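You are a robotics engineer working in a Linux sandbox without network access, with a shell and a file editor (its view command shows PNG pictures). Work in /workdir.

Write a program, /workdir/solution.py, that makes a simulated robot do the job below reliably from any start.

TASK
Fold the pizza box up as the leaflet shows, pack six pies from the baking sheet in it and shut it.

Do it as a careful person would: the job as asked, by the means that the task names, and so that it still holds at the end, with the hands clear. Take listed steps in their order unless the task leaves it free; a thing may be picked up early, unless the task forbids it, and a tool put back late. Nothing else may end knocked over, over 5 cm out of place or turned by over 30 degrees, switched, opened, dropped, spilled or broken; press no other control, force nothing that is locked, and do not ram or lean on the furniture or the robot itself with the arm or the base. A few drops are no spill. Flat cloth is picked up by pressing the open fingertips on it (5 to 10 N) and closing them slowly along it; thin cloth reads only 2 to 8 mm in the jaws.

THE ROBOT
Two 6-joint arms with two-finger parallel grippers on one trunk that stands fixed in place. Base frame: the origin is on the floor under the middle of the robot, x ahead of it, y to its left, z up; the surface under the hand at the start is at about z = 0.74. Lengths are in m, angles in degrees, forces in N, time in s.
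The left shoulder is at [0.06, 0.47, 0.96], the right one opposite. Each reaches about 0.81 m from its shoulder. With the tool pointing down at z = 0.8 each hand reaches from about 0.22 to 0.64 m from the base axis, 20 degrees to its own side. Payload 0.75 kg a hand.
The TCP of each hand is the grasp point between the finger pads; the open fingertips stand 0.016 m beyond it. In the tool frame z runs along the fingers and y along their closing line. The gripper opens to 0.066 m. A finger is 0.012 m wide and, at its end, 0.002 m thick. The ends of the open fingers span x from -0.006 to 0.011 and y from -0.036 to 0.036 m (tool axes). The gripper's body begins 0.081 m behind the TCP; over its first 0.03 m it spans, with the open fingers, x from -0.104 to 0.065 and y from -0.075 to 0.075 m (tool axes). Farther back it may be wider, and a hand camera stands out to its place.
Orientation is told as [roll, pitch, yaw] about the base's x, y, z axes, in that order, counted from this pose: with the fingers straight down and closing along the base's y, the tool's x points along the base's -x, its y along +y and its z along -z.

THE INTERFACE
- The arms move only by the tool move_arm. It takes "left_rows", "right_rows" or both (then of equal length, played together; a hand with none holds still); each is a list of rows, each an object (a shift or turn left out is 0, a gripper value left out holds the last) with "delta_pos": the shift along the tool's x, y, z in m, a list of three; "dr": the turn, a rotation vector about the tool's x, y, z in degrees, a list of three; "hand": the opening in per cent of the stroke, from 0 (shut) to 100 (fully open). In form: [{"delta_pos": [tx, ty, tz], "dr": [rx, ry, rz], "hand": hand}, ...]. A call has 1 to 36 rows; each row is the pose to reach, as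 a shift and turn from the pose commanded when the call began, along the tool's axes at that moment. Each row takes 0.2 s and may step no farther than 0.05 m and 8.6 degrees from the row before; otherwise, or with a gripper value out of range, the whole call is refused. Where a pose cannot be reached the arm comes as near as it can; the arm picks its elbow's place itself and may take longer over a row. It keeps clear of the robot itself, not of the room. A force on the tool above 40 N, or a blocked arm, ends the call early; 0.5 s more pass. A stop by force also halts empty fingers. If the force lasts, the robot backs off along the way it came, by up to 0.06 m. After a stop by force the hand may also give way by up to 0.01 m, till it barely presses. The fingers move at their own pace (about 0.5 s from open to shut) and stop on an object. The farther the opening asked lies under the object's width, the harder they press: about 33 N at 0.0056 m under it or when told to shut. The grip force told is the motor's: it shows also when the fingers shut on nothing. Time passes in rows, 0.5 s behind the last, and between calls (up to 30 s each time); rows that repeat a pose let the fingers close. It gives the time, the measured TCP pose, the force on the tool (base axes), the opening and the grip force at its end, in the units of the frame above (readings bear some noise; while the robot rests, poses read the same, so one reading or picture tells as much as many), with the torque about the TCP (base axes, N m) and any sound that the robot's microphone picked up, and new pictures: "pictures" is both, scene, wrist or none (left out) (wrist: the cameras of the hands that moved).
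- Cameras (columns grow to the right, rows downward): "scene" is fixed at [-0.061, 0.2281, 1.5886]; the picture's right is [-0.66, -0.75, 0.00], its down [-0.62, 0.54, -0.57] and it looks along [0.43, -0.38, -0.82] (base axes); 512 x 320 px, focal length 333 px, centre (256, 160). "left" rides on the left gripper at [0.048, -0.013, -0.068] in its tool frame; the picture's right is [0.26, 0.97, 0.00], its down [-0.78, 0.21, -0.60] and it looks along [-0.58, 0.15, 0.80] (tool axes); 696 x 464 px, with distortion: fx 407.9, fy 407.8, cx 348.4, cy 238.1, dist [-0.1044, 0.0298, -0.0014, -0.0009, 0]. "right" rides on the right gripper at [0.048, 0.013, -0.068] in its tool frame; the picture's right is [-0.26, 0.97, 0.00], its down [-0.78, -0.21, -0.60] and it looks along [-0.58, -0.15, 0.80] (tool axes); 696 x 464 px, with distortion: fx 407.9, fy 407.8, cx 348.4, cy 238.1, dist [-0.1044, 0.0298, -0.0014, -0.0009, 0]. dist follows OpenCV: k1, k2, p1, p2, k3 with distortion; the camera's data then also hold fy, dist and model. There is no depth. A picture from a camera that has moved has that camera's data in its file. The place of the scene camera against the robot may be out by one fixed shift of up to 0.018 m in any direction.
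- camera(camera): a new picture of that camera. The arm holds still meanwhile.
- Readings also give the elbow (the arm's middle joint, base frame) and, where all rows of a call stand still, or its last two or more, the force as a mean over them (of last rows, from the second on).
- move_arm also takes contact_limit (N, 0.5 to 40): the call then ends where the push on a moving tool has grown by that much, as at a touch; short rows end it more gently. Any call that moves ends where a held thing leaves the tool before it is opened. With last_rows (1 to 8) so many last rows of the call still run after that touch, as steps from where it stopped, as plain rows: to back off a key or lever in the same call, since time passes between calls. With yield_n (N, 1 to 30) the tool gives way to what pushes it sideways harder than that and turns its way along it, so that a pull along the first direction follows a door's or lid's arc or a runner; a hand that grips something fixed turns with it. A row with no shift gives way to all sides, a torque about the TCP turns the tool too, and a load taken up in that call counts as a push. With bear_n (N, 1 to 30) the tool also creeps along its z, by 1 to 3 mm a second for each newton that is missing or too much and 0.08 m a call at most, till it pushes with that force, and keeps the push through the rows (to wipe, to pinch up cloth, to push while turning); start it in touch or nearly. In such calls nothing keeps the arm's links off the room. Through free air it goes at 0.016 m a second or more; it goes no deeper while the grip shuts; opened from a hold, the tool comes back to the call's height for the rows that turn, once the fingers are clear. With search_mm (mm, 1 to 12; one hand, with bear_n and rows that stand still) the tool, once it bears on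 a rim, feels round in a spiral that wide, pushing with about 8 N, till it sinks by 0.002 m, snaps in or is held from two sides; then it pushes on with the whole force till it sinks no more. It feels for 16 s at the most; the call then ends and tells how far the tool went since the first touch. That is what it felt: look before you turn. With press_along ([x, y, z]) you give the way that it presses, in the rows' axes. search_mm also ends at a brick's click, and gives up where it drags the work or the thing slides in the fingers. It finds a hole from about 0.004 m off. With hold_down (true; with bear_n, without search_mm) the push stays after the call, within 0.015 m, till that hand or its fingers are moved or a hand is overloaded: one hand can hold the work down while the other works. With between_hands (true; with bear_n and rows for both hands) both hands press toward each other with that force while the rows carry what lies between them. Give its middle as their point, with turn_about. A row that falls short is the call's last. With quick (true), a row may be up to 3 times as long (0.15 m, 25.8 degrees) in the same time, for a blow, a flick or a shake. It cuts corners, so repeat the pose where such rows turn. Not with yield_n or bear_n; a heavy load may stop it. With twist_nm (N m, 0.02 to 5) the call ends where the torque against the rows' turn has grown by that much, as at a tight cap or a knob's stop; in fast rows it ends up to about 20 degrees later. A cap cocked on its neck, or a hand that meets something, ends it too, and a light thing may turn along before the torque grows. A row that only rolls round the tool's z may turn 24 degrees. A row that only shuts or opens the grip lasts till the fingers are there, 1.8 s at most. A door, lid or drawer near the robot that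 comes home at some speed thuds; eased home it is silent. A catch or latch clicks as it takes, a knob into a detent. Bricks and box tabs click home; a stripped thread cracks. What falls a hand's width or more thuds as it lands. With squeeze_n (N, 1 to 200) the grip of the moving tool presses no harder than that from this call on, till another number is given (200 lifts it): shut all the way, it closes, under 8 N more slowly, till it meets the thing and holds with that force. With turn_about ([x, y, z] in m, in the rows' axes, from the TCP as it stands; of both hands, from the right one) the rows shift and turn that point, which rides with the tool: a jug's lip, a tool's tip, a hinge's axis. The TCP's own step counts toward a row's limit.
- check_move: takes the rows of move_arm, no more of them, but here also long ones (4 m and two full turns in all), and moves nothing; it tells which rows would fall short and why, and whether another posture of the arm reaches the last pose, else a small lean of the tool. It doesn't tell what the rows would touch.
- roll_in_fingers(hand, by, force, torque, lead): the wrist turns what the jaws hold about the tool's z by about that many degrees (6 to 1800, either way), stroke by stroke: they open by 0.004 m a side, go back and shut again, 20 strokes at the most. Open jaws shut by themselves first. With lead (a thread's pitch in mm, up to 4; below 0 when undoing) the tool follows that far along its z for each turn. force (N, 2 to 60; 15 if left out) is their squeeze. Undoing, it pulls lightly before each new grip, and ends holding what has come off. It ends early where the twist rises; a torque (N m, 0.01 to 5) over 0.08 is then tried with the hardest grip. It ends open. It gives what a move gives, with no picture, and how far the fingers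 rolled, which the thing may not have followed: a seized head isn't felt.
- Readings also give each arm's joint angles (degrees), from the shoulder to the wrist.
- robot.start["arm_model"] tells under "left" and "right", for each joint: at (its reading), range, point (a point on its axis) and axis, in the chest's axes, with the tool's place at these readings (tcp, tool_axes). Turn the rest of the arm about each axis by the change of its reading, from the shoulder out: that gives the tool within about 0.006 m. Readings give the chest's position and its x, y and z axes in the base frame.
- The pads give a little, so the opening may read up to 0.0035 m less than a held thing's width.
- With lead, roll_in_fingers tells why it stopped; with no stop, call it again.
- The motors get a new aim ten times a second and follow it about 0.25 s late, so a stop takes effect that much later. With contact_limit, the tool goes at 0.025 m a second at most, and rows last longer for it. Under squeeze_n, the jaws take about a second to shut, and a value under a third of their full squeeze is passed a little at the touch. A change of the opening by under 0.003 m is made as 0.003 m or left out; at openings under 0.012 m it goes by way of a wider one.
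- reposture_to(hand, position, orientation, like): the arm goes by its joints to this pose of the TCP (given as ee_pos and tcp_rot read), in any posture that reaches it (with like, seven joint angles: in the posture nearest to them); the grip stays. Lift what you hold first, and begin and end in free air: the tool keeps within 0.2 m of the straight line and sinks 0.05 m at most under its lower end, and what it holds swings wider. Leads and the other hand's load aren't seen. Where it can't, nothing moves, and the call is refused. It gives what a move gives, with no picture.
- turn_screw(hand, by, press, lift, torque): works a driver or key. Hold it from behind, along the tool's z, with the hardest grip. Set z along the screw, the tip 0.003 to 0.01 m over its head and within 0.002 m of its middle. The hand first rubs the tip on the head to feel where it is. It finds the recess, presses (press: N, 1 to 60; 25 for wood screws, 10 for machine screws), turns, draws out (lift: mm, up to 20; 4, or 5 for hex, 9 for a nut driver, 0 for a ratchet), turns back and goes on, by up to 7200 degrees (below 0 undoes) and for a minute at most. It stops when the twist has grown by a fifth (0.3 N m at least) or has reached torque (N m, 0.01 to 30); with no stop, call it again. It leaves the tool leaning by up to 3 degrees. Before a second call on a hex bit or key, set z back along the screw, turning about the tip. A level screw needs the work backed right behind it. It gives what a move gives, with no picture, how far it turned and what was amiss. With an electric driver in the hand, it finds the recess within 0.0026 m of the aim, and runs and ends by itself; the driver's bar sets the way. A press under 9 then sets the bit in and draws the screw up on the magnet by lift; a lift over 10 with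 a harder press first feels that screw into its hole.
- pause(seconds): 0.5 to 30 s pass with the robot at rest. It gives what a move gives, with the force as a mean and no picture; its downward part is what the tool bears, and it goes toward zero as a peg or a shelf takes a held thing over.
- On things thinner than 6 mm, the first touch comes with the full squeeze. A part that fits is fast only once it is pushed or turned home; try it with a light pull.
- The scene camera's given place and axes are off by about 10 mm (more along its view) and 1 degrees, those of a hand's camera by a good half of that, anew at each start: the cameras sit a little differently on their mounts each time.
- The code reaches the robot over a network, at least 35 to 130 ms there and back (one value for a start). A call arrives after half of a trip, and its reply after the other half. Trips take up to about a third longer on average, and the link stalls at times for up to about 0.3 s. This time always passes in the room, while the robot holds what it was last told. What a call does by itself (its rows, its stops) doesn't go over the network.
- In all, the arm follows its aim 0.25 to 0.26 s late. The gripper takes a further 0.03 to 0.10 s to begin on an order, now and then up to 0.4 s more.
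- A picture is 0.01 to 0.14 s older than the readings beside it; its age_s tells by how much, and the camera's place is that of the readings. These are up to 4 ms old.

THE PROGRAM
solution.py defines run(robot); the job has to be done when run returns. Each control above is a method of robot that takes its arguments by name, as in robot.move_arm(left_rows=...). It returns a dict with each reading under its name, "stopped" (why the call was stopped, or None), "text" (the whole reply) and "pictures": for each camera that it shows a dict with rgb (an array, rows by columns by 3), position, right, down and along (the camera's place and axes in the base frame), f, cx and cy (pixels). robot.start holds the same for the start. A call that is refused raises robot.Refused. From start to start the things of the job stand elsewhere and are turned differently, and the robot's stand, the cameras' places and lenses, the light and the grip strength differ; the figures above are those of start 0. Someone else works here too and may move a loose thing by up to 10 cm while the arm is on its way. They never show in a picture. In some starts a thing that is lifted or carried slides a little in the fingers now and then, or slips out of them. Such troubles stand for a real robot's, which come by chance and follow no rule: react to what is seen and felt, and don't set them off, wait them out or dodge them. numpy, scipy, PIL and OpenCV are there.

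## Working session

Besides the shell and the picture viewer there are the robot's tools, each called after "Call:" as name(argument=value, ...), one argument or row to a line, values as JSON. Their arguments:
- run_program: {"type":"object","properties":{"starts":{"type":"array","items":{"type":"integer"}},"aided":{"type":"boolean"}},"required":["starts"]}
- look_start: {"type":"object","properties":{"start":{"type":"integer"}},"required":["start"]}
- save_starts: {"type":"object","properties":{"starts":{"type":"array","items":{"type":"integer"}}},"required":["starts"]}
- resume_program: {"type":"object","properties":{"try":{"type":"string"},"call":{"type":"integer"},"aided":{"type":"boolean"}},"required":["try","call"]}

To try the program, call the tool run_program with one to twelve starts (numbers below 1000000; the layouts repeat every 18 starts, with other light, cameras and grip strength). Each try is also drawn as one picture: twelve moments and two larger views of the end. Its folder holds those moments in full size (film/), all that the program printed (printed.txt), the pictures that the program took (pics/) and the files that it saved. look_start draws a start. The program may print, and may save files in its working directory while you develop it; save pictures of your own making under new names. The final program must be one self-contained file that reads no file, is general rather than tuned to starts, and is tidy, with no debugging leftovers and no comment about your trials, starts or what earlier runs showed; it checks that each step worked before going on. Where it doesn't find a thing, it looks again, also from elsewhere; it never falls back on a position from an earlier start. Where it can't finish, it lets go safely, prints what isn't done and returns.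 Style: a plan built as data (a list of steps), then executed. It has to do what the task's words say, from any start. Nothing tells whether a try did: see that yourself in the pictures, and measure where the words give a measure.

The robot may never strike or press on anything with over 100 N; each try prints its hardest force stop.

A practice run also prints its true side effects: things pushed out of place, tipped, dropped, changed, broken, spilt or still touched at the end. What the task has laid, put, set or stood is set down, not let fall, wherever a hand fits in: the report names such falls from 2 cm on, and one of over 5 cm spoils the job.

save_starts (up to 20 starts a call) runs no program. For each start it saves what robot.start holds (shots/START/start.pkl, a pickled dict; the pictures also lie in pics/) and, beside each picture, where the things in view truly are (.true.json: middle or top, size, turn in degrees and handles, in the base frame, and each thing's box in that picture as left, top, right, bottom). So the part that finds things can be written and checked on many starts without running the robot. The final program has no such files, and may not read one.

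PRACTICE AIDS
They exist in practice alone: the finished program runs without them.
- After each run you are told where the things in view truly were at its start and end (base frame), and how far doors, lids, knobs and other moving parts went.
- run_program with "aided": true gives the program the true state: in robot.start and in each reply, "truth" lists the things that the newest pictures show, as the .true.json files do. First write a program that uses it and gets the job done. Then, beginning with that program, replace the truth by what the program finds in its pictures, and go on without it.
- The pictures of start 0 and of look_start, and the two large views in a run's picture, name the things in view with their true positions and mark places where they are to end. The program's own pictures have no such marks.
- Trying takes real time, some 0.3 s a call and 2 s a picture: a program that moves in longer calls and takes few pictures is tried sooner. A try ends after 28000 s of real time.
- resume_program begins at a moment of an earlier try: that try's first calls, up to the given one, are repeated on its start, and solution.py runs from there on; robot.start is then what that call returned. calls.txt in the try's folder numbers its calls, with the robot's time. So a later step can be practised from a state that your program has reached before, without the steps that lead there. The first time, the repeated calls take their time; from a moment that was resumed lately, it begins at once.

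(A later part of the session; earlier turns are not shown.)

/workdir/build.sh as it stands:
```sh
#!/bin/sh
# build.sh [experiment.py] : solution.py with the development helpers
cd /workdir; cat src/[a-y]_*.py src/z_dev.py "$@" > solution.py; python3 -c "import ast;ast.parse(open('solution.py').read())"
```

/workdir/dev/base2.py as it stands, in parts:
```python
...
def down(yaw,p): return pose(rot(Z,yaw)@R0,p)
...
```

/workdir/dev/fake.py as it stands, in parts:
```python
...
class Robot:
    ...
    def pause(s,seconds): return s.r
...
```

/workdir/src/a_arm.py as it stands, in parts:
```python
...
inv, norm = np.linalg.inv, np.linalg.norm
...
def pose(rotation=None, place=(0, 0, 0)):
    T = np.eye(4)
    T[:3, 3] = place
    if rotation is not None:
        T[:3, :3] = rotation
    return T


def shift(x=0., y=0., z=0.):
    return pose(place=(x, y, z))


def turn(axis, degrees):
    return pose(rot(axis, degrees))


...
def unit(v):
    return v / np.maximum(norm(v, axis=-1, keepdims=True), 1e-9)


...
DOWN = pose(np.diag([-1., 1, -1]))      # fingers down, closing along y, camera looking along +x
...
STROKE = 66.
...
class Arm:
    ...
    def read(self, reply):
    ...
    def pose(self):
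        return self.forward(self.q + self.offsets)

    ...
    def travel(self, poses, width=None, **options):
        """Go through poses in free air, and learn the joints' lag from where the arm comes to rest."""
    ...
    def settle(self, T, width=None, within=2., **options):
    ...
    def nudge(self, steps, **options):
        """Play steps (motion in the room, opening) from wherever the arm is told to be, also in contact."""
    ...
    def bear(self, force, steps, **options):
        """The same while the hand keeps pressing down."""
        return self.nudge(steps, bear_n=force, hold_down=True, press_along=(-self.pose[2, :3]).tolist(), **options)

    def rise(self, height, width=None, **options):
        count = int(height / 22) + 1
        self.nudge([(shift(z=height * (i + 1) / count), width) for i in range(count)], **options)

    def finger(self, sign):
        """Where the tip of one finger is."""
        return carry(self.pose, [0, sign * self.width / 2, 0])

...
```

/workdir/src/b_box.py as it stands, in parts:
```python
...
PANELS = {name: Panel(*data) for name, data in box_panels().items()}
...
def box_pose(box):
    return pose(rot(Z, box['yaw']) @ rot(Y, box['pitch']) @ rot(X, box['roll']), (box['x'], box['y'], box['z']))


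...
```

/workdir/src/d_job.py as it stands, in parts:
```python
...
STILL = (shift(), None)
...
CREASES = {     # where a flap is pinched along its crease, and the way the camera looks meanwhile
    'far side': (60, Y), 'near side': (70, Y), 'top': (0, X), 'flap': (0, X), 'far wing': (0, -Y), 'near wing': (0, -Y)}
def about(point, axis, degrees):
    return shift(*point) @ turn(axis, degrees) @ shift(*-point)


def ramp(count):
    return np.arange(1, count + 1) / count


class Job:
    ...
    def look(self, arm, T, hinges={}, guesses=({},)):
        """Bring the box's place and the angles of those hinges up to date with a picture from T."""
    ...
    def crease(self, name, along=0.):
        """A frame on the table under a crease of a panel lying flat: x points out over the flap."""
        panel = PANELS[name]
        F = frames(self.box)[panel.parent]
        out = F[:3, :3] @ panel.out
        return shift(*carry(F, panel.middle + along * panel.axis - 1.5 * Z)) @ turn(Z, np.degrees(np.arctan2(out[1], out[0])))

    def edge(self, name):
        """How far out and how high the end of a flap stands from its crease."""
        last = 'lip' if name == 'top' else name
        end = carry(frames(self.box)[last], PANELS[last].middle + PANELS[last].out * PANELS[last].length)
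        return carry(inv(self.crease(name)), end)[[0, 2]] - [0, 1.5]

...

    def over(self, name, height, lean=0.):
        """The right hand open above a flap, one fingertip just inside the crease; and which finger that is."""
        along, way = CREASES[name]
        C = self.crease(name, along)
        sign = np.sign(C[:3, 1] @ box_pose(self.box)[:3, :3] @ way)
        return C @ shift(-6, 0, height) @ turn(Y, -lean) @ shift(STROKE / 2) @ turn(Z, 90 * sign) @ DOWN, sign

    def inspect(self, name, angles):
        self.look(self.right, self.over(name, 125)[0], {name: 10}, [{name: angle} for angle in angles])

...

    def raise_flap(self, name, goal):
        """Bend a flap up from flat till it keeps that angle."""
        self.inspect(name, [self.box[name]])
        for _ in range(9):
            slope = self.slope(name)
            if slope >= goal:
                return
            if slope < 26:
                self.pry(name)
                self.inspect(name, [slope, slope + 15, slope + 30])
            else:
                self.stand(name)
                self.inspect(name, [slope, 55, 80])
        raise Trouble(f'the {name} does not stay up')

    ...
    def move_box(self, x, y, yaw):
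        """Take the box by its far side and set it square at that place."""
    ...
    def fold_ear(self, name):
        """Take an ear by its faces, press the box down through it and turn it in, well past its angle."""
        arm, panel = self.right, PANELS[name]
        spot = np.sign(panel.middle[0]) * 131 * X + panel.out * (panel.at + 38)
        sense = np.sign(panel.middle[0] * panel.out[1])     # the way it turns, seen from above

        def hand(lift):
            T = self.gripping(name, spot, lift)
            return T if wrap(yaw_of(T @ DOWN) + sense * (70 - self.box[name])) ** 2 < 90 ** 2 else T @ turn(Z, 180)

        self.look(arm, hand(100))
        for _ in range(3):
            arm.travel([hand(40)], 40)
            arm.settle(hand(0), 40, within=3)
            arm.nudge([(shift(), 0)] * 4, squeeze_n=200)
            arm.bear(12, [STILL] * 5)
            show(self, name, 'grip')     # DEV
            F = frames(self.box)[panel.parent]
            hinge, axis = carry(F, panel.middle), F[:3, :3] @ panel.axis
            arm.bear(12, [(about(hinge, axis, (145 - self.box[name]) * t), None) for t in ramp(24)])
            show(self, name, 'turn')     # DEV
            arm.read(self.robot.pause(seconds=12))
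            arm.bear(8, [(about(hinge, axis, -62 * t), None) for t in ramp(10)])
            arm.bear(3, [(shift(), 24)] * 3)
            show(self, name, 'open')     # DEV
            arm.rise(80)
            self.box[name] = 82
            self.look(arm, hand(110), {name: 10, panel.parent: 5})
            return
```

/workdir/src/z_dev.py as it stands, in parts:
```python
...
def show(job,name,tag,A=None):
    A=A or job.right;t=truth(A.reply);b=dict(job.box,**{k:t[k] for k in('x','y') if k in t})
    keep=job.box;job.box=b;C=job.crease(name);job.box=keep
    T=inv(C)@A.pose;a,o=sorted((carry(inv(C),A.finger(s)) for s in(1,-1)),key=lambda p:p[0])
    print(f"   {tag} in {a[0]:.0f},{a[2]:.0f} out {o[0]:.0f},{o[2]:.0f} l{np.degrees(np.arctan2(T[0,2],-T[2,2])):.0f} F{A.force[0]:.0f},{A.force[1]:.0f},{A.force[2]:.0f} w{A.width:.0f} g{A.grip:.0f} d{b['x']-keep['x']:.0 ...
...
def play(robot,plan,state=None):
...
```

```bash
cd /workdir
cat > exp/e1.py <<'E'
def trial(job,name,S,N,lean):
    arm=job.right;job.inspect(name,[0,10]);C=job.crease(name);sign=job.over(name,0)[1]
    if job.box[name]>6: return
    sh=shift(*-3*C[:3,0])
    arm.travel([sh@job.over(name,62,lean)[0],sh@job.over(name,22,lean)[0]],STROKE)
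    arm.settle(sh@job.over(name,7,lean)[0],STROKE,step=8,angle=5);show(job,name,'set')
    for f in (5,11,N):
        arm.bear(f,[STILL]*4);show(job,name,f'b{f}')
    arm.bear(N,[(shift(),52)]*3);show(job,name,'w52')
    arm.bear(N,[(shift(),20)]*4,squeeze_n=S);show(job,name,f's{S}')
    for k in range(7):
        arm.bear(N,[(about(arm.finger(sign),C[:3,1],-4*t),None) for t in ramp(2)]);show(job,name,'r')
        if arm.grip<3: break
    arm.rise(80,squeeze_n=200)
def run(robot):
    play(robot,[(trial,'near side',15,17,-3),(trial,'near side',21,17,-3),(trial,'near side',27,20,-2)],'/workdir/runs/022_start0/state74.pkl')
E
./build.sh exp/e1.py
```

```text
(no output)
```

Call:
resume_program(
  try="022_start0",
  call=74,
  aided=true,
)

```text
start 0: the program ran to its end; ended at 176 s after 23 calls; force stops 0; side effects: none; picture: runs/023_start0/film.png
truly, at the start (base frame, m): pizza box middle [0.368, -0.277, 0.741], turned 178.0 degrees; pie middle [0.316, 0.184, 0.755], turned -74.0 degrees; pizza box inside top [0.368, -0.279, 0.743], turned 178.0 degrees; pie middle [0.413, 0.118, 0.755], turned 138.0 degrees; pie middle [0.479, 0.215, 0.755], turned -148.0 degrees; pie middle [0.331, 0.102, 0.755], turned 175.0 degrees; pie middle [0.494, 0.134, 0.755], turned 101.0 degrees; pie middle [0.397, 0.2, 0.755], turned -111.0 degrees; baking sheet middle [0.405, 0.159, 0.744], turned 101.0 degrees; pizza box front wall middle [0.373, -0.145, 0.741], turned to -0.0 degrees (shut 90.0, open 0.0); pizza box wall top middle [0.374, -0.116, 0.741], turned to -0.0 degrees (shut 90.0, open 0.0); pizza box right front ear middle [0.246, -0.14, 0.741], turned to -0.0 degrees (shut 90.0, open 0.0); pizza box inner wall middle [0.375, -0.088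, 0.741], turned to 0.0 degrees (shut 90.0, open 0.0); pizza box right side middle [0.241, -0.273, 0.741], turned to 0.0 degrees (shut 90.0, open 0.0); pizza box left front ear middle [0.5, -0.149, 0.741], turned to -0.0 degrees (shut 90.0, open 0.0); pizza box left side middle [0.495, -0.281, 0.741], turned to 0.0 degrees (shut 90.0, open 0.0)
truly, at the end (base frame, m): pizza box middle [0.386, -0.293, 0.742], turned 176.0 degrees; pie middle [0.316, 0.184, 0.755], turned -74.0 degrees; pie middle [0.413, 0.118, 0.755], turned 138.0 degrees; pie middle [0.479, 0.215, 0.755], turned -148.0 degrees; pie middle [0.331, 0.102, 0.755], turned 175.0 degrees; pie middle [0.494, 0.134, 0.755], turned 101.0 degrees; pie middle [0.397, 0.2, 0.755], turned -111.0 degrees; pizza box right front ear middle [0.27, -0.151, 0.745], turned to 0.0 degrees (shut 90.0, open 0.0); pizza box right side middle [0.26, -0.283, 0.745], turned to 7.5 degrees (shut 90.0, open 0.0); pizza box front wall middle [0.396, -0.161, 0.742], turned to 0.1 degrees (shut 90.0, open 0.0); pizza box wall top middle [0.399, -0.132, 0.742], turned to -0.0 degrees (shut 90.0, open 0.0); pizza box inner wall middle [0.401, -0.104, 0.742], turned to -0.0 degrees (shut 90.0, open 0.0); pizza box right back ear middle [0.25, -0.414, 0.745], turned to 0.0 degrees (shut 90.0, open 0.0); pizza box left front ear middle [0.504, -0.169, 0.766], turned to 0.0 degrees (shut 90.0, open 0.0); pizza box left side middle [0.494, -0.301, 0.766], turned to 75.8 degrees (shut 90.0, open 0.0); pizza box back wall middle [0.376, -0.425, 0.741], turned to -0.0 degrees (shut 90.0, open 0.0)
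truly, parts that move: pizza box front wall turns from 90 (shut) to 0 (open) degrees: -0 at the start, -0 to 0.1 on the way, 0.1 at the end; pizza box wall top turns from 90 (shut) to 0 (open) degrees: -0 at the start, -0 to -0 on the way, -0 at the end; pizza box right front ear turns from 90 (shut) to 0 (open) degrees: -0 at the start, -0 to -0 on the way, 0 at the end; pizza box inner wall turns from 90 (shut) to 0 (open) degrees: 0 at the start, 0 to 0 on the way, -0 at the end; pizza box right side turns from 90 (shut) to 0 (open) degrees: 0 at the start, 0 to 27.3 on the way, 7.5 at the end; pizza box left front ear turns from 90 (shut) to 0 (open) degrees: -0 at the start, -0 to -0 on the way, 0 at the end; pizza box left side turns from 90 (shut) to 0 (open) degrees: 0 at the start, 0 to 76 on the way, 75.8 at the end; pizza box left back ear turns from 90 (shut) to 0 (open) degrees: 0 at the start, 0 to 0 on the way, 0 at the end
== trial near side 15 17 -3 @ 74
 look0 sh0.58 ov0.99 at 387,-289,-4 err[ 0.9  4.2 -0.4  0. ] near side=-0/0.0
   set in -10,6 out 56,3 l-3 F3,3,-4 w66 g0 d-1,-4,-0 t0 a0.0 
   b5 in -12,5 out 54,1 l-4 F1,0,2 w66 g0 d-1,-4,-0 t0 a0.0 
   b11 in -12,5 out 54,1 l-4 F-0,0,15 w66 g0 d-1,-4,-0 t0 a0.0 
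   b17 in -12,5 out 54,1 l-4 F-2,-3,23 w66 g0 d-1,-4,-0 t0 a0.0 
   w52 in 1,4 out 54,1 l-3 F-8,-6,18 w53 g3 d-1,-4,-0 t0 a0.0 
   s15 in 2,3 out 50,1 l-3 F-6,-2,12 w48 g13 d-2,-4,-0 t0 a0.0 
   r in 2,3 out 49,4 l0 F-11,-10,26 w48 g16 d-2,-4,-0 t0 a3.3 
   r in 2,4 out 49,7 l4 F-8,-5,17 w48 g16 d-2,-4,-0 t0 a7.5 
   r in 2,4 out 49,11 l8 F-9,-8,22 w48 g17 d-2,-4,-0 t0 a11.4 
   r in 2,4 out 48,14 l12 F-8,-6,18 w48 g16 d-2,-4,-0 t0 a15.4 
   r in 1,4 out 47,18 l16 F-9,-8,22 w48 g16 d-2,-4,-0 t0 a19.1 
   r in 1,4 out 45,21 l20 F-9,-7,18 w48 g16 d-2,-4,-0 t0 a23.2 
   r in 1,5 out 44,24 l25 F-8,-8,20 w47 g16 d-2,-4,-0 t0 a27.3 
== trial near side 21 17 -3 @ 93
 look1 sh0.61 ov0.99 at 388,-288,-4 err[ 1.6  4.6 -1.  -0.2] near side=9/7.5
== trial near side 27 20 -2 @ 95
 look2 sh0.61 ov0.99 at 388,-288,-4 err[ 1.5  4.5 -1.1 -0.2] near side=9/7.5
== end @ 97
```

```bash
cd /workdir && python3 - <<'E'
p='src/d_job.py';s=open(p).read()
a=s.index("    def over(self");b=s.index("    def raise_flap")
s=s[:a]+'''    def over(self, name, height, lean=0., width=STROKE):
        """The right hand open above a flap, one fingertip just inside the crease; and which finger that is."""
        along, way = CREASES[name]
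        C = self.crease(name, along)
        sign = np.sign(C[:3, 1] @ box_pose(self.box)[:3, :3] @ way)
        return C @ shift(-7, 0, height) @ turn(Y, -lean) @ shift(width / 2) @ turn(Z, 90 * sign) @ DOWN, sign

    def inspect(self, name, angles):
        self.look(self.right, self.over(name, 125)[0], {name: 10}, [{name: angle} for angle in angles])

    def straddle(self, name, lean):
        """Press the card down with one fingertip at the crease; the other stands on the table beyond the flap."""
        arm = self.right
        width = min(PANELS[name].length + 16 + 50 * (name == 'top'), STROKE)
        arm.travel([self.over(name, 62, lean, width)[0], self.over(name, 22, lean, width)[0]], width)
        arm.settle(self.over(name, 7, lean, width)[0], width, step=8, angle=5)
        arm.press(17)
        show(self, name, 'bear')     # DEV

    def pry(self, name, lean=-2.5, roll=42.):
        """Pinch the flap by its edge and roll the hand over the fingertip that holds the card down."""
        arm, C, sign = self.right, self.crease(name), self.over(name, 0)[1]
        self.straddle(name, lean)
        arm.bear(17, [(shift(), 20)] * 6, squeeze_n=15)
        show(self, name, 'close')     # DEV
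        if arm.width > norm(self.edge(name)) - 6:
            for step in (4, 6, 8, 8, 8, roll - 34):
                arm.bear(17, [(about(arm.finger(sign), C[:3, 1], -step * t), None) for t in ramp(3)])
                if arm.grip < 3:
                    break
            show(self, name, 'roll')     # DEV
        away, width = unit(arm.finger(-sign) - arm.finger(sign)), arm.width
        arm.nudge([(shift(*away * 8 * t + Z * 4), width + 12 * t) for t in ramp(3)], squeeze_n=200)
        show(self, name, 'open')     # DEV
        arm.rise(80)

    def stand(self, name):
        """Shut the jaws on a slanting flap so that it stands up between them, and lean it over to set its crease."""
        arm, C, sign = self.right, self.crease(name), self.over(name, 0)[1]
        self.straddle(name, -1)
        width = arm.width
        steps = [(shift(*-C[:3, 0] * width * t / 2), width * (1 - t)) for t in ramp(14)]
        arm.bear(17, steps + steps[-1:] * 4, squeeze_n=200)
        show(self, name, 'shut')     # DEV
        if arm.width < 8:
            tips = arm.pose[:3, 3]
            arm.bear(12, [(about(tips, C[:3, 1], -46 * t), None) for t in ramp(12)])
            show(self, name, 'lean')     # DEV
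            arm.read(self.robot.pause(seconds=15))
            show(self, name, 'held')     # DEV
            arm.bear(6, [(about(tips, C[:3, 1], 52 * t), None) for t in ramp(10)])
        arm.bear(4, [(shift(), arm.width + 14)] * 3)
        show(self, name, 'open')     # DEV
        arm.rise(90)

'''+s[b:]
s=s.replace("if slope < 26:","if slope < 20:")
open(p,'w').write(s)
p='src/a_arm.py';s=open(p).read()
s=s.replace('''    def rise(self''','''    def press(self, force):
        """Come to bear with that force in stages, as the arm overshoots where it is stiff."""
        for stage in np.linspace(5, force, int(force / 6) + 1):
            self.bear(stage, [(shift(), None)] * 4)

    def rise(self''')
open(p,'w').write(s)
E
cat > exp/e1.py <<'E'
def run(robot):
    play(robot,[('raise_flap','near side',70),('raise_flap','top',15),('raise_flap','flap',15),('raise_flap','far wing',15),('fold_ear','far front ear'),('fold_ear','near back ear')],'/workdir/runs/022_start0/state74.pkl')
E
./build.sh exp/e1.py; python3 - <<'E'
import re
s=open('/workdir/dev/fake.py').read();print('state' in s)
E
cd dev; python3 fake.py 2>&1 | tail
```

```text
False
    if __name__=='__main__': run(Robot())
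                             ~~~^^^^^^^^^
  File "<string>", line 880, in run
  File "<string>", line 875, in play
  File "<string>", line 806, in fold_ear
  File "/workdir/dev/fake.py", line 25, in look
    def look(s,arm,T,hinges={},guesses=({},)): arm.swing(T);s.box.update(guesses[-1])
                                               ~~~~~~~~~^^^
  File "<string>", line 224, in swing
Trouble: a pose is out of reach
```

Call:
resume_program(
  try="022_start0",
  call=74,
  aided=true,
)

```text
start 0: the program crashed; ended at 302 s after 107 calls; force stops 6, the hardest at 41 N; side effects: none; picture: runs/024_start0/film.png
truly, at the start (base frame, m): pizza box middle [0.368, -0.277, 0.741], turned 178.0 degrees; pie middle [0.316, 0.184, 0.755], turned -74.0 degrees; pizza box inside top [0.368, -0.279, 0.743], turned 178.0 degrees; pie middle [0.413, 0.118, 0.755], turned 138.0 degrees; pie middle [0.479, 0.215, 0.755], turned -148.0 degrees; pie middle [0.331, 0.102, 0.755], turned 175.0 degrees; pie middle [0.494, 0.134, 0.755], turned 101.0 degrees; pie middle [0.397, 0.2, 0.755], turned -111.0 degrees; baking sheet middle [0.405, 0.159, 0.744], turned 101.0 degrees; pizza box front wall middle [0.373, -0.145, 0.741], turned to -0.0 degrees (shut 90.0, open 0.0); pizza box wall top middle [0.374, -0.116, 0.741], turned to -0.0 degrees (shut 90.0, open 0.0); pizza box right front ear middle [0.246, -0.14, 0.741], turned to -0.0 degrees (shut 90.0, open 0.0); pizza box inner wall middle [0.375, -0.088, 0.741], turned to 0.0 degrees (shut 90.0, open 0.0); pizza box right side middle [0.241, -0.273, 0.741], turned to 0.0 degrees (shut 90.0, open 0.0); pizza box left front ear middle [0.5, -0.149, 0.741], turned to -0.0 degrees (shut 90.0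, open 0.0); pizza box left side middle [0.495, -0.281, 0.741], turned to 0.0 degrees (shut 90.0, open 0.0)
truly, at the end (base frame, m): pizza box middle [0.467, -0.288, 0.742], turned 164.0 degrees; pie middle [0.316, 0.184, 0.755], turned -74.0 degrees; pie middle [0.413, 0.118, 0.755], turned 138.0 degrees; pie middle [0.479, 0.215, 0.755], turned -148.0 degrees; pie middle [0.331, 0.102, 0.755], turned 175.0 degrees; pie middle [0.494, 0.134, 0.755], turned 101.0 degrees; pie middle [0.397, 0.2, 0.755], turned -111.0 degrees; pizza box right side middle [0.346, -0.254, 0.75], turned to 19.7 degrees (shut 90.0, open 0.0); pizza box right front ear middle [0.382, -0.127, 0.75], turned to -0.2 degrees (shut 90.0, open 0.0); pizza box front wall middle [0.503, -0.16, 0.742], turned to 0.1 degrees (shut 90.0, open 0.0); pizza box wall top middle [0.51, -0.133, 0.742], turned to -0.1 degrees (shut 90.0, open 0.0); pizza box right back ear middle [0.311, -0.381, 0.75], turned to 0.0 degrees (shut 90.0, open 0.0); pizza box inner wall middle [0.518, -0.105, 0.742], turned to -0.1 degrees (shut 90.0, open 0.0); pizza box back wall middle [0.432, -0.415, 0.741], turned to -0.0 degrees (shut 90.0, open 0.0); pizza box left side middle [0.571, -0.317, 0.766], turned to 74.9 degrees (shut 90.0, open 0.0); pizza box left front ear middle [0.607, -0.189, 0.766], turned to -0.0 degrees (shut 90.0, open 0.0)
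truly, parts that move: pizza box front wall turns from 90 (shut) to 0 (open) degrees: -0 at the start, -0 to 0.2 on the way, 0.1 at the end; pizza box wall top turns from 90 (shut) to 0 (open) degrees: -0 at the start, -0.1 to -0 on the way, -0.1 at the end; pizza box right front ear turns from 90 (shut) to 0 (open) degrees: -0 at the start, -0.2 to -0 on the way, -0.2 at the end; pizza box inner wall turns from 90 (shut) to 0 (open) degrees: 0 at the start, -0.1 to 0 on the way, -0.1 at the end; pizza box right side turns from 90 (shut) to 0 (open) degrees: 0 at the start, 0 to 48.5 on the way, 19.7 at the end; pizza box left front ear turns from 90 (shut) to 0 (open) degrees: -0 at the start, -0 to -0 on the way, -0 at the end; pizza box left side turns from 90 (shut) to 0 (open) degrees: 0 at the start, 0 to 75.9 on the way, 74.9 at the end; pizza box left back ear turns from 90 (shut) to 0 (open) degrees: 0 at the start, 0 to 0 on the way, 0 at the end
e forc
   open in 5,8 out 48,7 l-1 F-0,-0,3 w44 g0 d16,-2,-3 t0 a20.9 
 look5 sh0.62 ov0.98 at 440,-287,-10 err[ 2.2  4.8 -1.   0.4] near side=22/20.9
   bear in -9,3 out 56,2 l-1 F-5,-6,23 w65 g0 d-2,-5,-0 t0 a20.9 
   shut in -0,3 out 44,2 l-1 F-1,-2,6 w44 g8 d-1,-4,-0 t0 a24.1 stopped in row 5 (right hand): the force
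   open in -8,3 out 50,2 l-1 F-2,-2,8 w58 g0 d-1,-4,-0 t0 a20.9 
 look6 sh0.62 ov0.99 at 440,-287,-10 err[ 1.5  5.  -0.2  0.2] near side=23/20.9
   bear in -10,4 out 55,1 l-2 F-4,-4,17 w65 g0 d-1,-5,-0 t0 a20.9 
   shut in 6,8 out 39,7 l-2 F0,-0,8 w33 g14 d6,-3,-2 t0 a30.5 stopped in row 8 (right hand): the force
   open in -1,5 out 46,3 l-2 F0,0,3 w47 g0 d6,-3,-2 t0 a20.5 
 look7 sh0.63 ov0.98 at 448,-286,-11 err[ 1.8  4.4 -1.1  0.6] near side=22/20.5
   bear in -9,3 out 56,2 l-1 F-6,-5,22 w65 g0 d-2,-4,-1 t0 a20.5 
   shut in 5,6 out 40,5 l-2 F-2,-1,6 w36 g12 d1,-3,-2 t0 a30.6 stopped in row 7 (right hand): the force
   open in -2,3 out 48,2 l-2 F-2,-2,5 w50 g0 d1,-3,-2 t0 a20.5 
 look8 sh0.63 ov0.98 at 450,-285,-12 err[ 1.5  4.3 -0.   0.7] near side=22/20.5
   bear in -8,3 out 57,2 l-1 F-8,-8,20 w65 g0 d-1,-4,-1 t0 a20.5 
   shut in 13,11 out 42,10 l-1 F-0,-1,1 w29 g4 d17,-3,-4 t0 a23.4 stopped in row 13 (right hand): the forc
   open in 6,7 out 48,6 l-1 F-2,-2,3 w42 g0 d17,-3,-4 t0 a20.4 
 look9 sh0.62 ov0.97 at 469,-283,-15 err[ 2.1  4.8 -0.9  0.9] near side=21/19.7
Traceback (most recent call last):
  File "solution.py", line 880, in run
    play(robot,[('raise_flap','near side',70),('raise_flap','top',15),('raise_flap','flap',15),('raise_flap','far wing',15),('fold_ear','far front ear'),('fold_ear','near back ear')],'/workdir/runs/022_start0/state74.pkl')
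    ~~~~^^^^^^^^^^^^^^^^^^^^^^^^^^^^^^^^^^^^^^^^^^^^^^^^^^^^^^^^^^^^^^^^^^^^^^^^^^^^^^^^^^^^^^^^^^^^^^^^^^^^^^^^^^^^^^^^^^^^^^^^^^^^^^^^^^^^^^^^^^^^^^^^^^^^^^^^^^^^^^^^^^^^^^^^^^^^^^^^^^^^^^^^^^^^^^^^^^^^^^^^^^^^^^^^^^^^^^
  File "solution.py", line 875, in play
    (getattr(job,step) if isinstance(step,str) else lambda *a:step(job,*a))(*args)
    ~~~~~~~~~~~~~~~~~~~~~~~~~~~~~~~~~~~~~~~~~~~~~~~~~~~~~~~~~~~~~~~~~~~~~~~^^^^^^^
  File "solution.py", line 768, in raise_flap
    raise Trouble(f'the {name} does not stay up')
<run_path>.Trouble: the near side does not stay up
```

```bash
cd /workdir && grep -v '^stopped' runs/024_start0/printed.txt | head -24 | cut -c1-130
```

```text
== raise_flap near side 70 @ 74
 look0 sh0.56 ov0.99 at 387,-289,-4 err[ 0.9  4.  -0.3  0. ] near side=0/0.0
   bear in -8,4 out 58,0 l-3 F-2,-4,23 w66 g0 d-1,-4,-0 t0 a0.0 
   close in 2,3 out 50,1 l-3 F-2,-1,13 w48 g13 d-2,-4,-0 t0 a-0.0 
   roll in 4,4 out 34,19 l27 F4,3,1 w34 g0 d-3,-3,-0 t0 a5.4 stopped in row 3 (right hand): the held 
   open in 9,6 out 50,27 l27 F4,4,-4 w46 g0 d-2,-3,-0 t0 a5.4 
 look1 sh0.56 ov0.99 at 387,-288,-4 err[ 1.6  4.4 -1.1  0.1] near side=7/5.4
   bear in -11,4 out 55,0 l-3 F-6,-7,21 w66 g1 d-2,-4,-0 t0 a5.4 
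   close in 2,3 out 48,1 l-3 F-4,-2,10 w46 g12 d-1,-4,-0 t0 a6.6 
   roll in 0,5 out 36,34 l39 F-8,-8,18 w46 g16 d0,-4,-1 t0 a48.5 
   open in -1,4 out 43,40 l39 F5,2,5 w57 g0 d0,-4,-1 t0 a19.6 
 look2 sh0.61 ov0.99 at 388,-287,-4 err[ 0.6  4.9 -1.2  0.6] near side=22/19.6
   bear in -7,4 out 58,3 l-1 F-7,-6,18 w65 g0 d-1,-4,-1 t0 a19.6 
   shut in 11,14 out 36,14 l-1 F-13,-3,20 w24 g33 d21,1,-2 t0 a38.8 
   open in 6,10 out 44,10 l-1 F-2,-2,2 w38 g0 d31,-7,-3 t0 a22.3 
 look3 sh0.59 ov0.98 at 420,-291,-6 err[ 1.7  4.9 -0.7  0.2] near side=22/21.0
   bear in -8,3 out 57,2 l-1 F-6,-6,21 w66 g0 d-2,-5,-0 t0 a21.0 
   shut in 4,6 out 41,6 l-1 F-7,-6,17 w36 g23 d0,-4,-1 t0 a27.9 stopped in row 7 (right hand): the force
   open in -2,4 out 49,3 l-1 F-2,-2,2 w51 g0 d1,-4,-1 t0 a20.6 
 look4 sh0.62 ov0.99 at 422,-290,-7 err[ 1.   4.8 -1.1  0.3] near side=22/20.6
   bear in -6,3 out 59,2 l-1 F-7,-8,20 w65 g0 d-1,-5,-0 t0 a20.6 
   shut in 12,10 out 42,10 l-1 F1,-0,1 w30 g4 d16,-2,-3 t0 a22.4 stopped in row 13 (right hand): the forc
   open in 5,8 out 48,7 l-1 F-0,-0,3 w44 g0 d16,-2,-3 t0 a20.9 
 look5 sh0.62 ov0.98 at 440,-287,-10 err[ 2.2  4.8 -1.   0.4] near side=22/20.9
```

```bash
cd /workdir
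python3 - <<'E'
p='src/d_job.py';s=open(p).read()
a=s.index("    def over(self");b=s.index("    def stand")
s=s[:a]+'''    def over(self, name, height, lean=0., inset=7., width=STROKE):
        """The right hand open above a flap, one fingertip inside the crease; and which finger that is."""
        along, way = CREASES[name]
        C = self.crease(name, along)
        sign = np.sign(C[:3, 1] @ box_pose(self.box)[:3, :3] @ way)
        return C @ shift(-inset, 0, height) @ turn(Y, -lean) @ shift(width / 2) @ turn(Z, 90 * sign) @ DOWN, sign

    def inspect(self, name, angles):
        self.look(self.right, self.over(name, 125)[0], {name: 10}, [{name: angle} for angle in angles])

    def straddle(self, name, lean, inset):
        """Press the card down with one fingertip inside the crease; the other stands low beyond the flap."""
        arm = self.right
        width = min(inset + self.edge(name)[0] + 9, STROKE)
        arm.travel([self.over(name, height, lean, inset, width)[0] for height in (70, 22)], width)
        arm.settle(self.over(name, 7, lean, inset, width)[0], width, step=8, angle=5)
        arm.press(17)
        show(self, name, 'bear')     # DEV

    def pry(self, name, roll=52.):
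        """Pinch the flap by its edge and roll the hand over the fingertip that holds the card down."""
        arm, C, sign = self.right, self.crease(name), self.over(name, 0)[1]
        out, high = self.edge(name)
        self.straddle(name, np.interp(high, [2, 8], [-2.5, .5]), min(STROKE - 8 - out, 18))
        arm.bear(17, [(shift(*-3 * C[:3, 0] * (high > 5)), 20)] * 6, squeeze_n=15 if high < 5 else 11)
        show(self, name, 'close')     # DEV
        if arm.width > out - 6:
            for step, squeeze in zip(np.diff([0, 4, 10, 17, 24, 32, 42, roll]), (15, 17, 19, 20, 20, 20, 20)):
                arm.bear(17, [(about(arm.finger(sign), C[:3, 1], -step * t), None) for t in ramp(3)], squeeze_n=squeeze)
                if arm.grip < 3:
                    break
            show(self, name, 'roll')     # DEV
        away, width = unit(arm.finger(-sign) - arm.finger(sign)), arm.width
        arm.nudge([(shift(*away * 8 * t + Z * 4), width + 12 * t) for t in ramp(3)], squeeze_n=200)
        arm.rise(80)

'''+s[b:]
s=s.replace("self.straddle(name, -1)","self.straddle(name, 0, 6)")
s=s.replace("if slope < 20:","if slope < 40:")
s=s.replace("[slope, slope + 15, slope + 30]","[slope, slope + 12, slope + 26]")
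s=s.replace("""        self.look(arm, hand(100))
""","""        self.look(arm, hand(60))
""").replace("self.look(arm, hand(110),","self.look(arm, hand(70),")
open(p,'w').write(s)
E
cat > exp/e1.py <<'E'
def run(robot):
    play(robot,[('raise_flap','near side',70),('raise_flap','top',15),('raise_flap','flap',15),('raise_flap','far wing',15),('fold_ear','near back ear'),('fold_ear','far back ear')],'/workdir/runs/022_start0/state74.pkl')
E
./build.sh exp/e1.py; 
cd dev; python3 fake.py 2>&1 | tail
```

```text
== raise_flap near side 70 @ 74
== raise_flap top 15 @ 105
== raise_flap flap 15 @ 115
== raise_flap far wing 15 @ 125
== fold_ear near back ear @ 135
== fold_ear far back ear @ 146
== end @ 157
```

Call:
resume_program(
  try="022_start0",
  call=74,
  aided=true,
)

```text
start 0: the program ran to its end; ended at 606 s after 269 calls; force stops 2, the hardest at 40 N; side effects: none; picture: runs/025_start0/film.png
truly, at the start (base frame, m): pizza box middle [0.368, -0.277, 0.741], turned 178.0 degrees; pie middle [0.316, 0.184, 0.755], turned -74.0 degrees; pizza box inside top [0.368, -0.279, 0.743], turned 178.0 degrees; pie middle [0.413, 0.118, 0.755], turned 138.0 degrees; pie middle [0.479, 0.215, 0.755], turned -148.0 degrees; pie middle [0.331, 0.102, 0.755], turned 175.0 degrees; pie middle [0.494, 0.134, 0.755], turned 101.0 degrees; pie middle [0.397, 0.2, 0.755], turned -111.0 degrees; baking sheet middle [0.405, 0.159, 0.744], turned 101.0 degrees; pizza box front wall middle [0.373, -0.145, 0.741], turned to -0.0 degrees (shut 90.0, open 0.0); pizza box wall top middle [0.374, -0.116, 0.741], turned to -0.0 degrees (shut 90.0, open 0.0); pizza box right front ear middle [0.246, -0.14, 0.741], turned to -0.0 degrees (shut 90.0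, open 0.0); pizza box inner wall middle [0.375, -0.088, 0.741], turned to 0.0 degrees (shut 90.0, open 0.0); pizza box right side middle [0.241, -0.273, 0.741], turned to 0.0 degrees (shut 90.0, open 0.0); pizza box left front ear middle [0.5, -0.149, 0.741], turned to -0.0 degrees (shut 90.0, open 0.0); pizza box left side middle [0.495, -0.281, 0.741], turned to 0.0 degrees (shut 90.0, open 0.0)
truly, at the end (base frame, m): pizza box middle [0.44, -0.255, 0.742], turned 160.0 degrees; pie middle [0.316, 0.184, 0.755], turned -74.0 degrees; pizza box inside top [0.439, -0.257, 0.743], turned 160.0 degrees; pie middle [0.413, 0.118, 0.755], turned 138.0 degrees; pie middle [0.479, 0.215, 0.755], turned -148.0 degrees; pie middle [0.331, 0.102, 0.755], turned 175.0 degrees; pie middle [0.494, 0.134, 0.755], turned 101.0 degrees; pie middle [0.397, 0.2, 0.755], turned -111.0 degrees; pizza box left back ear middle [0.477, -0.388, 0.773], turned to 74.2 degrees (shut 90.0, open 0.0); pizza box back wall middle [0.394, -0.38, 0.742], turned to 0.0 degrees (shut 90.0, open 0.0); pizza box left side middle [0.541, -0.293, 0.766], turned to 76.1 degrees (shut 90.0, open 0.0); pizza box right back ear middle [0.328, -0.327, 0.774], turned to 84.7 degrees (shut 90.0, open 0.0); pizza box left lid wing middle [0.459, -0.543, 0.742], turned to 0.1 degrees (shut 90.0, open 0.0); pizza box lid middle [0.35, -0.499, 0.742], turned to -0.0 degrees (shut 90.0, open 0.0); pizza box right side middle [0.339, -0.218, 0.766], turned to 74.9 degrees (shut 90.0, open 0.0); pizza box right lid wing middle [0.239, -0.461, 0.742], turned to 0.3 degrees (shut 90.0, open 0.0)
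truly, parts that move: pizza box front wall turns from 90 (shut) to 0 (open) degrees: -0 at the start, -0.3 to 0.4 on the way, 0 at the end; pizza box wall top turns from 90 (shut) to 0 (open) degrees: -0 at the start, -1.7 to 6.6 on the way, -0.1 at the end; pizza box right front ear turns from 90 (shut) to 0 (open) degrees: -0 at the start, -0 to 0.1 on the way, -0 at the end; pizza box inner wall turns from 90 (shut) to 0 (open) degrees: 0 at the start, 0 to 58.9 on the way, 26.4 at the end; pizza box right side turns from 90 (shut) to 0 (open) degrees: 0 at the start, 0 to 127.6 on the way, 74.9 at the end; pizza box left front ear turns from 90 (shut) to 0 (open) degrees: -0 at the start, -0 to -0 on the way, -0 at the end; pizza box left side turns from 90 (shut) to 0 (open) degrees: 0 at the start, 0 to 82.8 on the way, 76.1 at the end; pizza box left back ear turns from 90 (shut) to 0 (open) degrees: 0 at the start, -2.3 to 137.8 on the way, 74.2 at the end
   bear in 0,-1 out 66,-0 l1 F-8,-8,20 w66 g2 d0,-5,-1 t0 a0.2 
   close in -0,-1 out 58,-0 l1 F-1,-0,18 w58 g10 d2,-3,-1 t0 a0.2 
   roll in 10,2 out 37,37 l53 F-5,-3,18 w45 g20 d4,-1,-2 t0 a4.2 
 look13 sh0.43 ov0.93 at 420,-262,-9 err[1.2 3.6 0.9 0.8] top=26/-0.1
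== raise_flap flap 15 @ 251
 look14 sh0.68 ov0.98 at 419,-264,-10 err[-0.3  1.8 -0.7 -0.1] flap=1/0.0
   bear in -16,3 out 50,0 l-2 F-6,3,24 w66 g0 d0,-2,0 t0 a0.0 
   close in 1,3 out 40,1 l-2 F-2,-1,14 w39 g13 d0,-2,0 t0 a1.3 
   roll in -2,5 out 23,35 l49 F0,-0,21 w39 g19 d0,-2,0 t0 a52.7 
 look15 sh0.85 ov0.99 at 413,-263,-10 err[-0.2  1.7 -0.6  0.7] flap=23/21.7
== raise_flap far wing 15 @ 270
 look16 sh0.75 ov0.96 at 413,-264,-10 err[ 0.5  1.  -0.9  0.6] far wing=-2/0.3
   bear in -13,3 out 51,1 l-3 F-14,3,20 w64 g0 d-0,-1,-1 t0 a0.3 
   close in 3,3 out 43,2 l-2 F-3,1,13 w40 g16 d-0,-0,-1 t0 a1.9 
   roll in 7,4 out 27,6 l8 F-4,1,14 w20 g1 d5,-2,0 t0 a0.0 
 look17 sh0.80 ov0.97 at 417,-265,-10 err[-0.   1.2 -0.7 -0.3] far wing=-2/0.0
   bear in -15,3 out 51,0 l-2 F-6,2,20 w66 g0 d0,-1,0 t0 a0.0 
   close in 5,3 out 40,2 l-2 F3,-1,12 w34 g14 d-1,-0,-1 t0 a2.5 
 look18 sh0.74 ov0.96 at 414,-262,-12 err[ 0.   0.9 -0.5  0.5] far wing=-0/0.0
   bear in -14,3 out 50,-0 l-2 F-6,1,21 w65 g0 d-0,-1,-0 t0 a0.0 
   close in 5,4 out 41,3 l-2 F1,0,9 w36 g13 d-0,-1,-0 t0 a2.8 
 look19 sh0.82 ov0.97 at 413,-259,-13 err[ 1.2  2.  -0.6  0.3] far wing=12/0.0
   bear in -15,3 out 51,3 l0 F-5,2,22 w66 g0 d-1,-2,-0 t0 a0.0 
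   close in -15,3 out 38,3 l0 F-4,2,19 w53 g5 d-0,-3,-0 t0 a0.0 
   roll in -7,3 out 14,9 l17 F-7,3,20 w21 g2 d9,-6,1 t0 a0.1 
 look20 sh0.83 ov0.95 at 423,-264,-11 err[ 0.9  0.8 -1.   0.6] far wing=18/0.1
== fold_ear near back ear @ 317
 look21 sh0.54 ov0.97 at 420,-262,-11 err[-2.5  3.  -1.1  1.4]
   grip in 37,-0 out 37,0 l-0 F-4,-1,15 w2 g33 d2,-3,-1 t2 a1.1 
   turn in -36,1 out -34,2 l-1 F4,-8,28 w3 g34 d0,-2,-0 t0 a141.6 
   open in -11,-0 out 13,-0 l1 F0,0,3 w24 g0 d-2,-3,-2 t0 a84.7 
 look22 sh0.31 ov0.98 at 419,-262,-12 err[ 1.4  2.6 -0.1  0.7] near back ear=82/84.7 near side=80/75.0
== fold_ear far back ear @ 330
 look23 sh0.56 ov0.99 at 422,-264,-12 err[ 3.8  1.1 -0.4  0.7]
   grip in 36,3 out 36,4 l-0 F-5,-2,14 w2 g33 d-3,-0,-1 t1 a-2.3 
   turn in -21,7 out -20,8 l-0 F-9,0,16 w2 g33 d18,9,-9 t0 a137.6 
   open in 10,6 out 34,5 l0 F1,0,3 w24 g0 d18,9,-8 t0 a74.2 
 look24 sh0.46 ov0.93 at 436,-252,-18 err[-4.   2.5 -0.9  1.9] far back ear=77/74.2 far side=73/76.1
== end @ 343
```

```bash
cd /workdir && grep -v '^stopped' runs/025_start0/printed.txt | head -56 | cut -c1-120; ls runs/025_start0/state*
```

```text
== raise_flap near side 70 @ 74
 look0 sh0.56 ov0.99 at 387,-289,-4 err[ 0.9  4.  -0.3  0. ] near side=0/0.0
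   bear in -8,4 out 58,1 l-3 F-3,-4,23 w66 g1 d-1,-4,-0 t0 a0.0 
   close in -3,3 out 50,1 l-3 F-3,-2,12 w53 g15 d-3,-3,-0 t0 a0.1 
   roll in 3,4 out 28,10 l13 F1,-3,11 w26 g0 d-5,-2,-0 t0 a-0.0 
 look1 sh0.58 ov0.99 at 383,-286,-3 err[ 1.6  4.6 -1.2  0.7] near side=-0/0.0
   bear in -9,3 out 56,0 l-3 F-4,-8,23 w66 g0 d-2,-5,-1 t0 a0.0 
   close in 9,3 out 49,1 l-3 F-4,-2,9 w40 g13 d2,-5,-1 t0 a0.0 
 look2 sh0.57 ov0.99 at 387,-287,-4 err[ 1.2  4.1 -0.3 -0.3] near side=0/0.0
   bear in -9,4 out 57,1 l-3 F-2,-3,23 w66 g0 d-1,-4,0 t0 a0.0 
   close in 1,3 out 50,1 l-3 F-4,-2,13 w49 g16 d-3,-3,0 t0 a-0.0 
   roll in -0,5 out 31,41 l49 F-6,-8,18 w47 g19 d-3,-3,0 t0 a51.8 
 look3 sh0.62 ov0.99 at 386,-286,-4 err[ 1.7  4.4 -1.2 -0. ] near side=24/21.3
   bear in -15,3 out 50,3 l-0 F-5,-6,22 w65 g0 d-2,-4,0 t0 a21.3 
   close in -14,3 out 45,3 l-0 F-6,-7,17 w59 g9 d-2,-4,0 t0 a21.8 
   roll in -1,4 out 47,11 l8 F2,1,0 w49 g0 d4,-4,-1 t0 a22.1 stopped in row 3 (right hand): the force
 look4 sh0.60 ov0.99 at 392,-286,-5 err[ 1.7  4.8 -0.9  0.3] near side=23/21.6
   bear in -13,3 out 52,4 l0 F-4,-5,23 w65 g0 d-2,-5,-0 t0 a21.6 
   close in -12,3 out 45,3 l0 F-4,-4,15 w57 g10 d-3,-4,-0 t0 a21.6 
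   roll in -1,3 out 48,12 l10 F1,1,1 w49 g0 d2,-5,-1 t0 a21.9 stopped in row 3 (right hand): the force
 look5 sh0.61 ov0.99 at 395,-287,-5 err[ 1.2  4.1 -0.9  0.7] near side=24/21.4
   bear in -12,3 out 53,4 l0 F-8,-8,21 w65 g0 d-1,-4,-1 t0 a21.4 
   close in -12,3 out 45,4 l0 F-7,-8,17 w56 g10 d-2,-4,-1 t0 a21.8 
   roll in -2,17 out 16,40 l52 F-4,-7,21 w28 g14 d1,-4,-1 t0 a86.1 
 look6 sh0.62 ov0.99 at 399,-286,-6 err[ 0.7  3.9 -0.9 -0.3] near side=38/37.2
   bear in -21,3 out 44,3 l-0 F-6,-6,16 w65 g0 d0,-4,0 t0 a37.2 
   close in -18,3 out 29,3 l-1 F-4,-5,12 w47 g3 d0,-3,0 t0 a50.4 
   roll in -13,4 out 7,6 l8 F-1,-8,22 w20 g2 d0,-3,-1 t0 a84.5 
 look7 sh0.61 ov0.99 at 401,-284,-7 err[ 0.3  4.9 -1.  -0.2] near side=43/42.2
   bear in -6,3 out 45,3 l-0 F-3,-4,21 w51 g0 d-0,-5,0 t0 a42.2 
   shut in -2,3 out 0,3 l0 F-10,-6,19 w2 g33 d-1,-4,0 t0 a88.9 
   lean in -4,4 out 6,14 l45 F-11,-8,25 w14 g33 d6,1,-2 t0 a114.1 
   held in -4,4 out -2,6 l45 F6,2,17 w3 g33 d6,1,-2 t0 a127.6 
   open in -7,3 out 9,2 l-6 F1,2,8 w16 g1 d4,-1,-1 t0 a74.8 
 look8 sh0.58 ov0.98 at 401,-281,-8 err[-3.1  4.8 -0.4  0.1] near side=80/74.8
== raise_flap top 15 @ 188
 look9 sh0.52 ov0.95 at 405,-281,-8 err[0.9 4.6 0.3 0.5] top=2/-0.0
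   bear in 5,2 out 70,0 l-1 F-11,-10,19 w66 g0 d-1,-4,-0 t0 a0.1 
   close in 22,2 out 58,2 l-0 F-3,-3,13 w36 g14 d1,-2,-0 t0 a-0.2 
 look10 sh0.55 ov0.97 at 405,-280,-8 err[-0.7  3.7  1.6  0.2] top=2/-0.1
   bear in 7,0 out 73,-0 l-1 F-9,-9,19 w66 g1 d2,-3,-0 t0 a-0.0 
   close in 8,0 out 58,-0 l-1 F-5,-5,19 w50 g13 d5,2,-1 t0 a-0.0 
   roll in 13,1 out 39,2 l4 F-4,-6,16 w27 g3 d8,9,-1 t0 a-0.2 
 look11 sh0.57 ov0.98 at 412,-269,-8 err[-1.   3.5  2.3  0.7] top=2/-0.2
   bear in 0,-1 out 66,-3 l-2 F-3,-4,20 w66 g1 d1,-3,-1 t0 a0.2 
   close in 8,-1 out 58,-2 l-2 F-8,-7,17 w51 g12 d3,-2,-1 t0 a0.0 
   roll in 14,1 out 26,15 l49 F-2,-2,10 w19 g0 d5,3,-2 t0 a-1.7 
 look12 sh0.62 ov0.94 at 416,-262,-9 err[-0.3  4.6  2.5  0.8] top=9/-1.3
   bear in 0,-1 out 66,-0 l1 F-8,-8,20 w66 g2 d0,-5,-1 t0 a0.2 
   close in -0,-1 out 58,-0 l1 F-1,-0,18 w58 g10 d2,-3,-1 t0 a0.2 
   roll in 10,2 out 37,37 l53 F-5,-3,18 w45 g20 d4,-1,-2 t0 a4.2 
 look13 sh0.43 ov0.93 at 420,-262,-9 err[1.2 3.6 0.9 0.8] top=26/-0.1
== raise_flap flap 15 @ 251
 look14 sh0.68 ov0.98 at 419,-264,-10 err[-0.3  1.8 -0.7 -0.1] flap=1/0.0
   bear in -16,3 out 50,0 l-2 F-6,3,24 w66 g0 d0,-2,0 t0 a0.0 
   close in 1,3 out 40,1 l-2 F-2,-1,14 w39 g13 d0,-2,0 t0 a1.3 
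runs/025_start0/state188.pkl
runs/025_start0/state251.pkl
runs/025_start0/state270.pkl
runs/025_start0/state317.pkl
runs/025_start0/state330.pkl
runs/025_start0/state343.pkl
```

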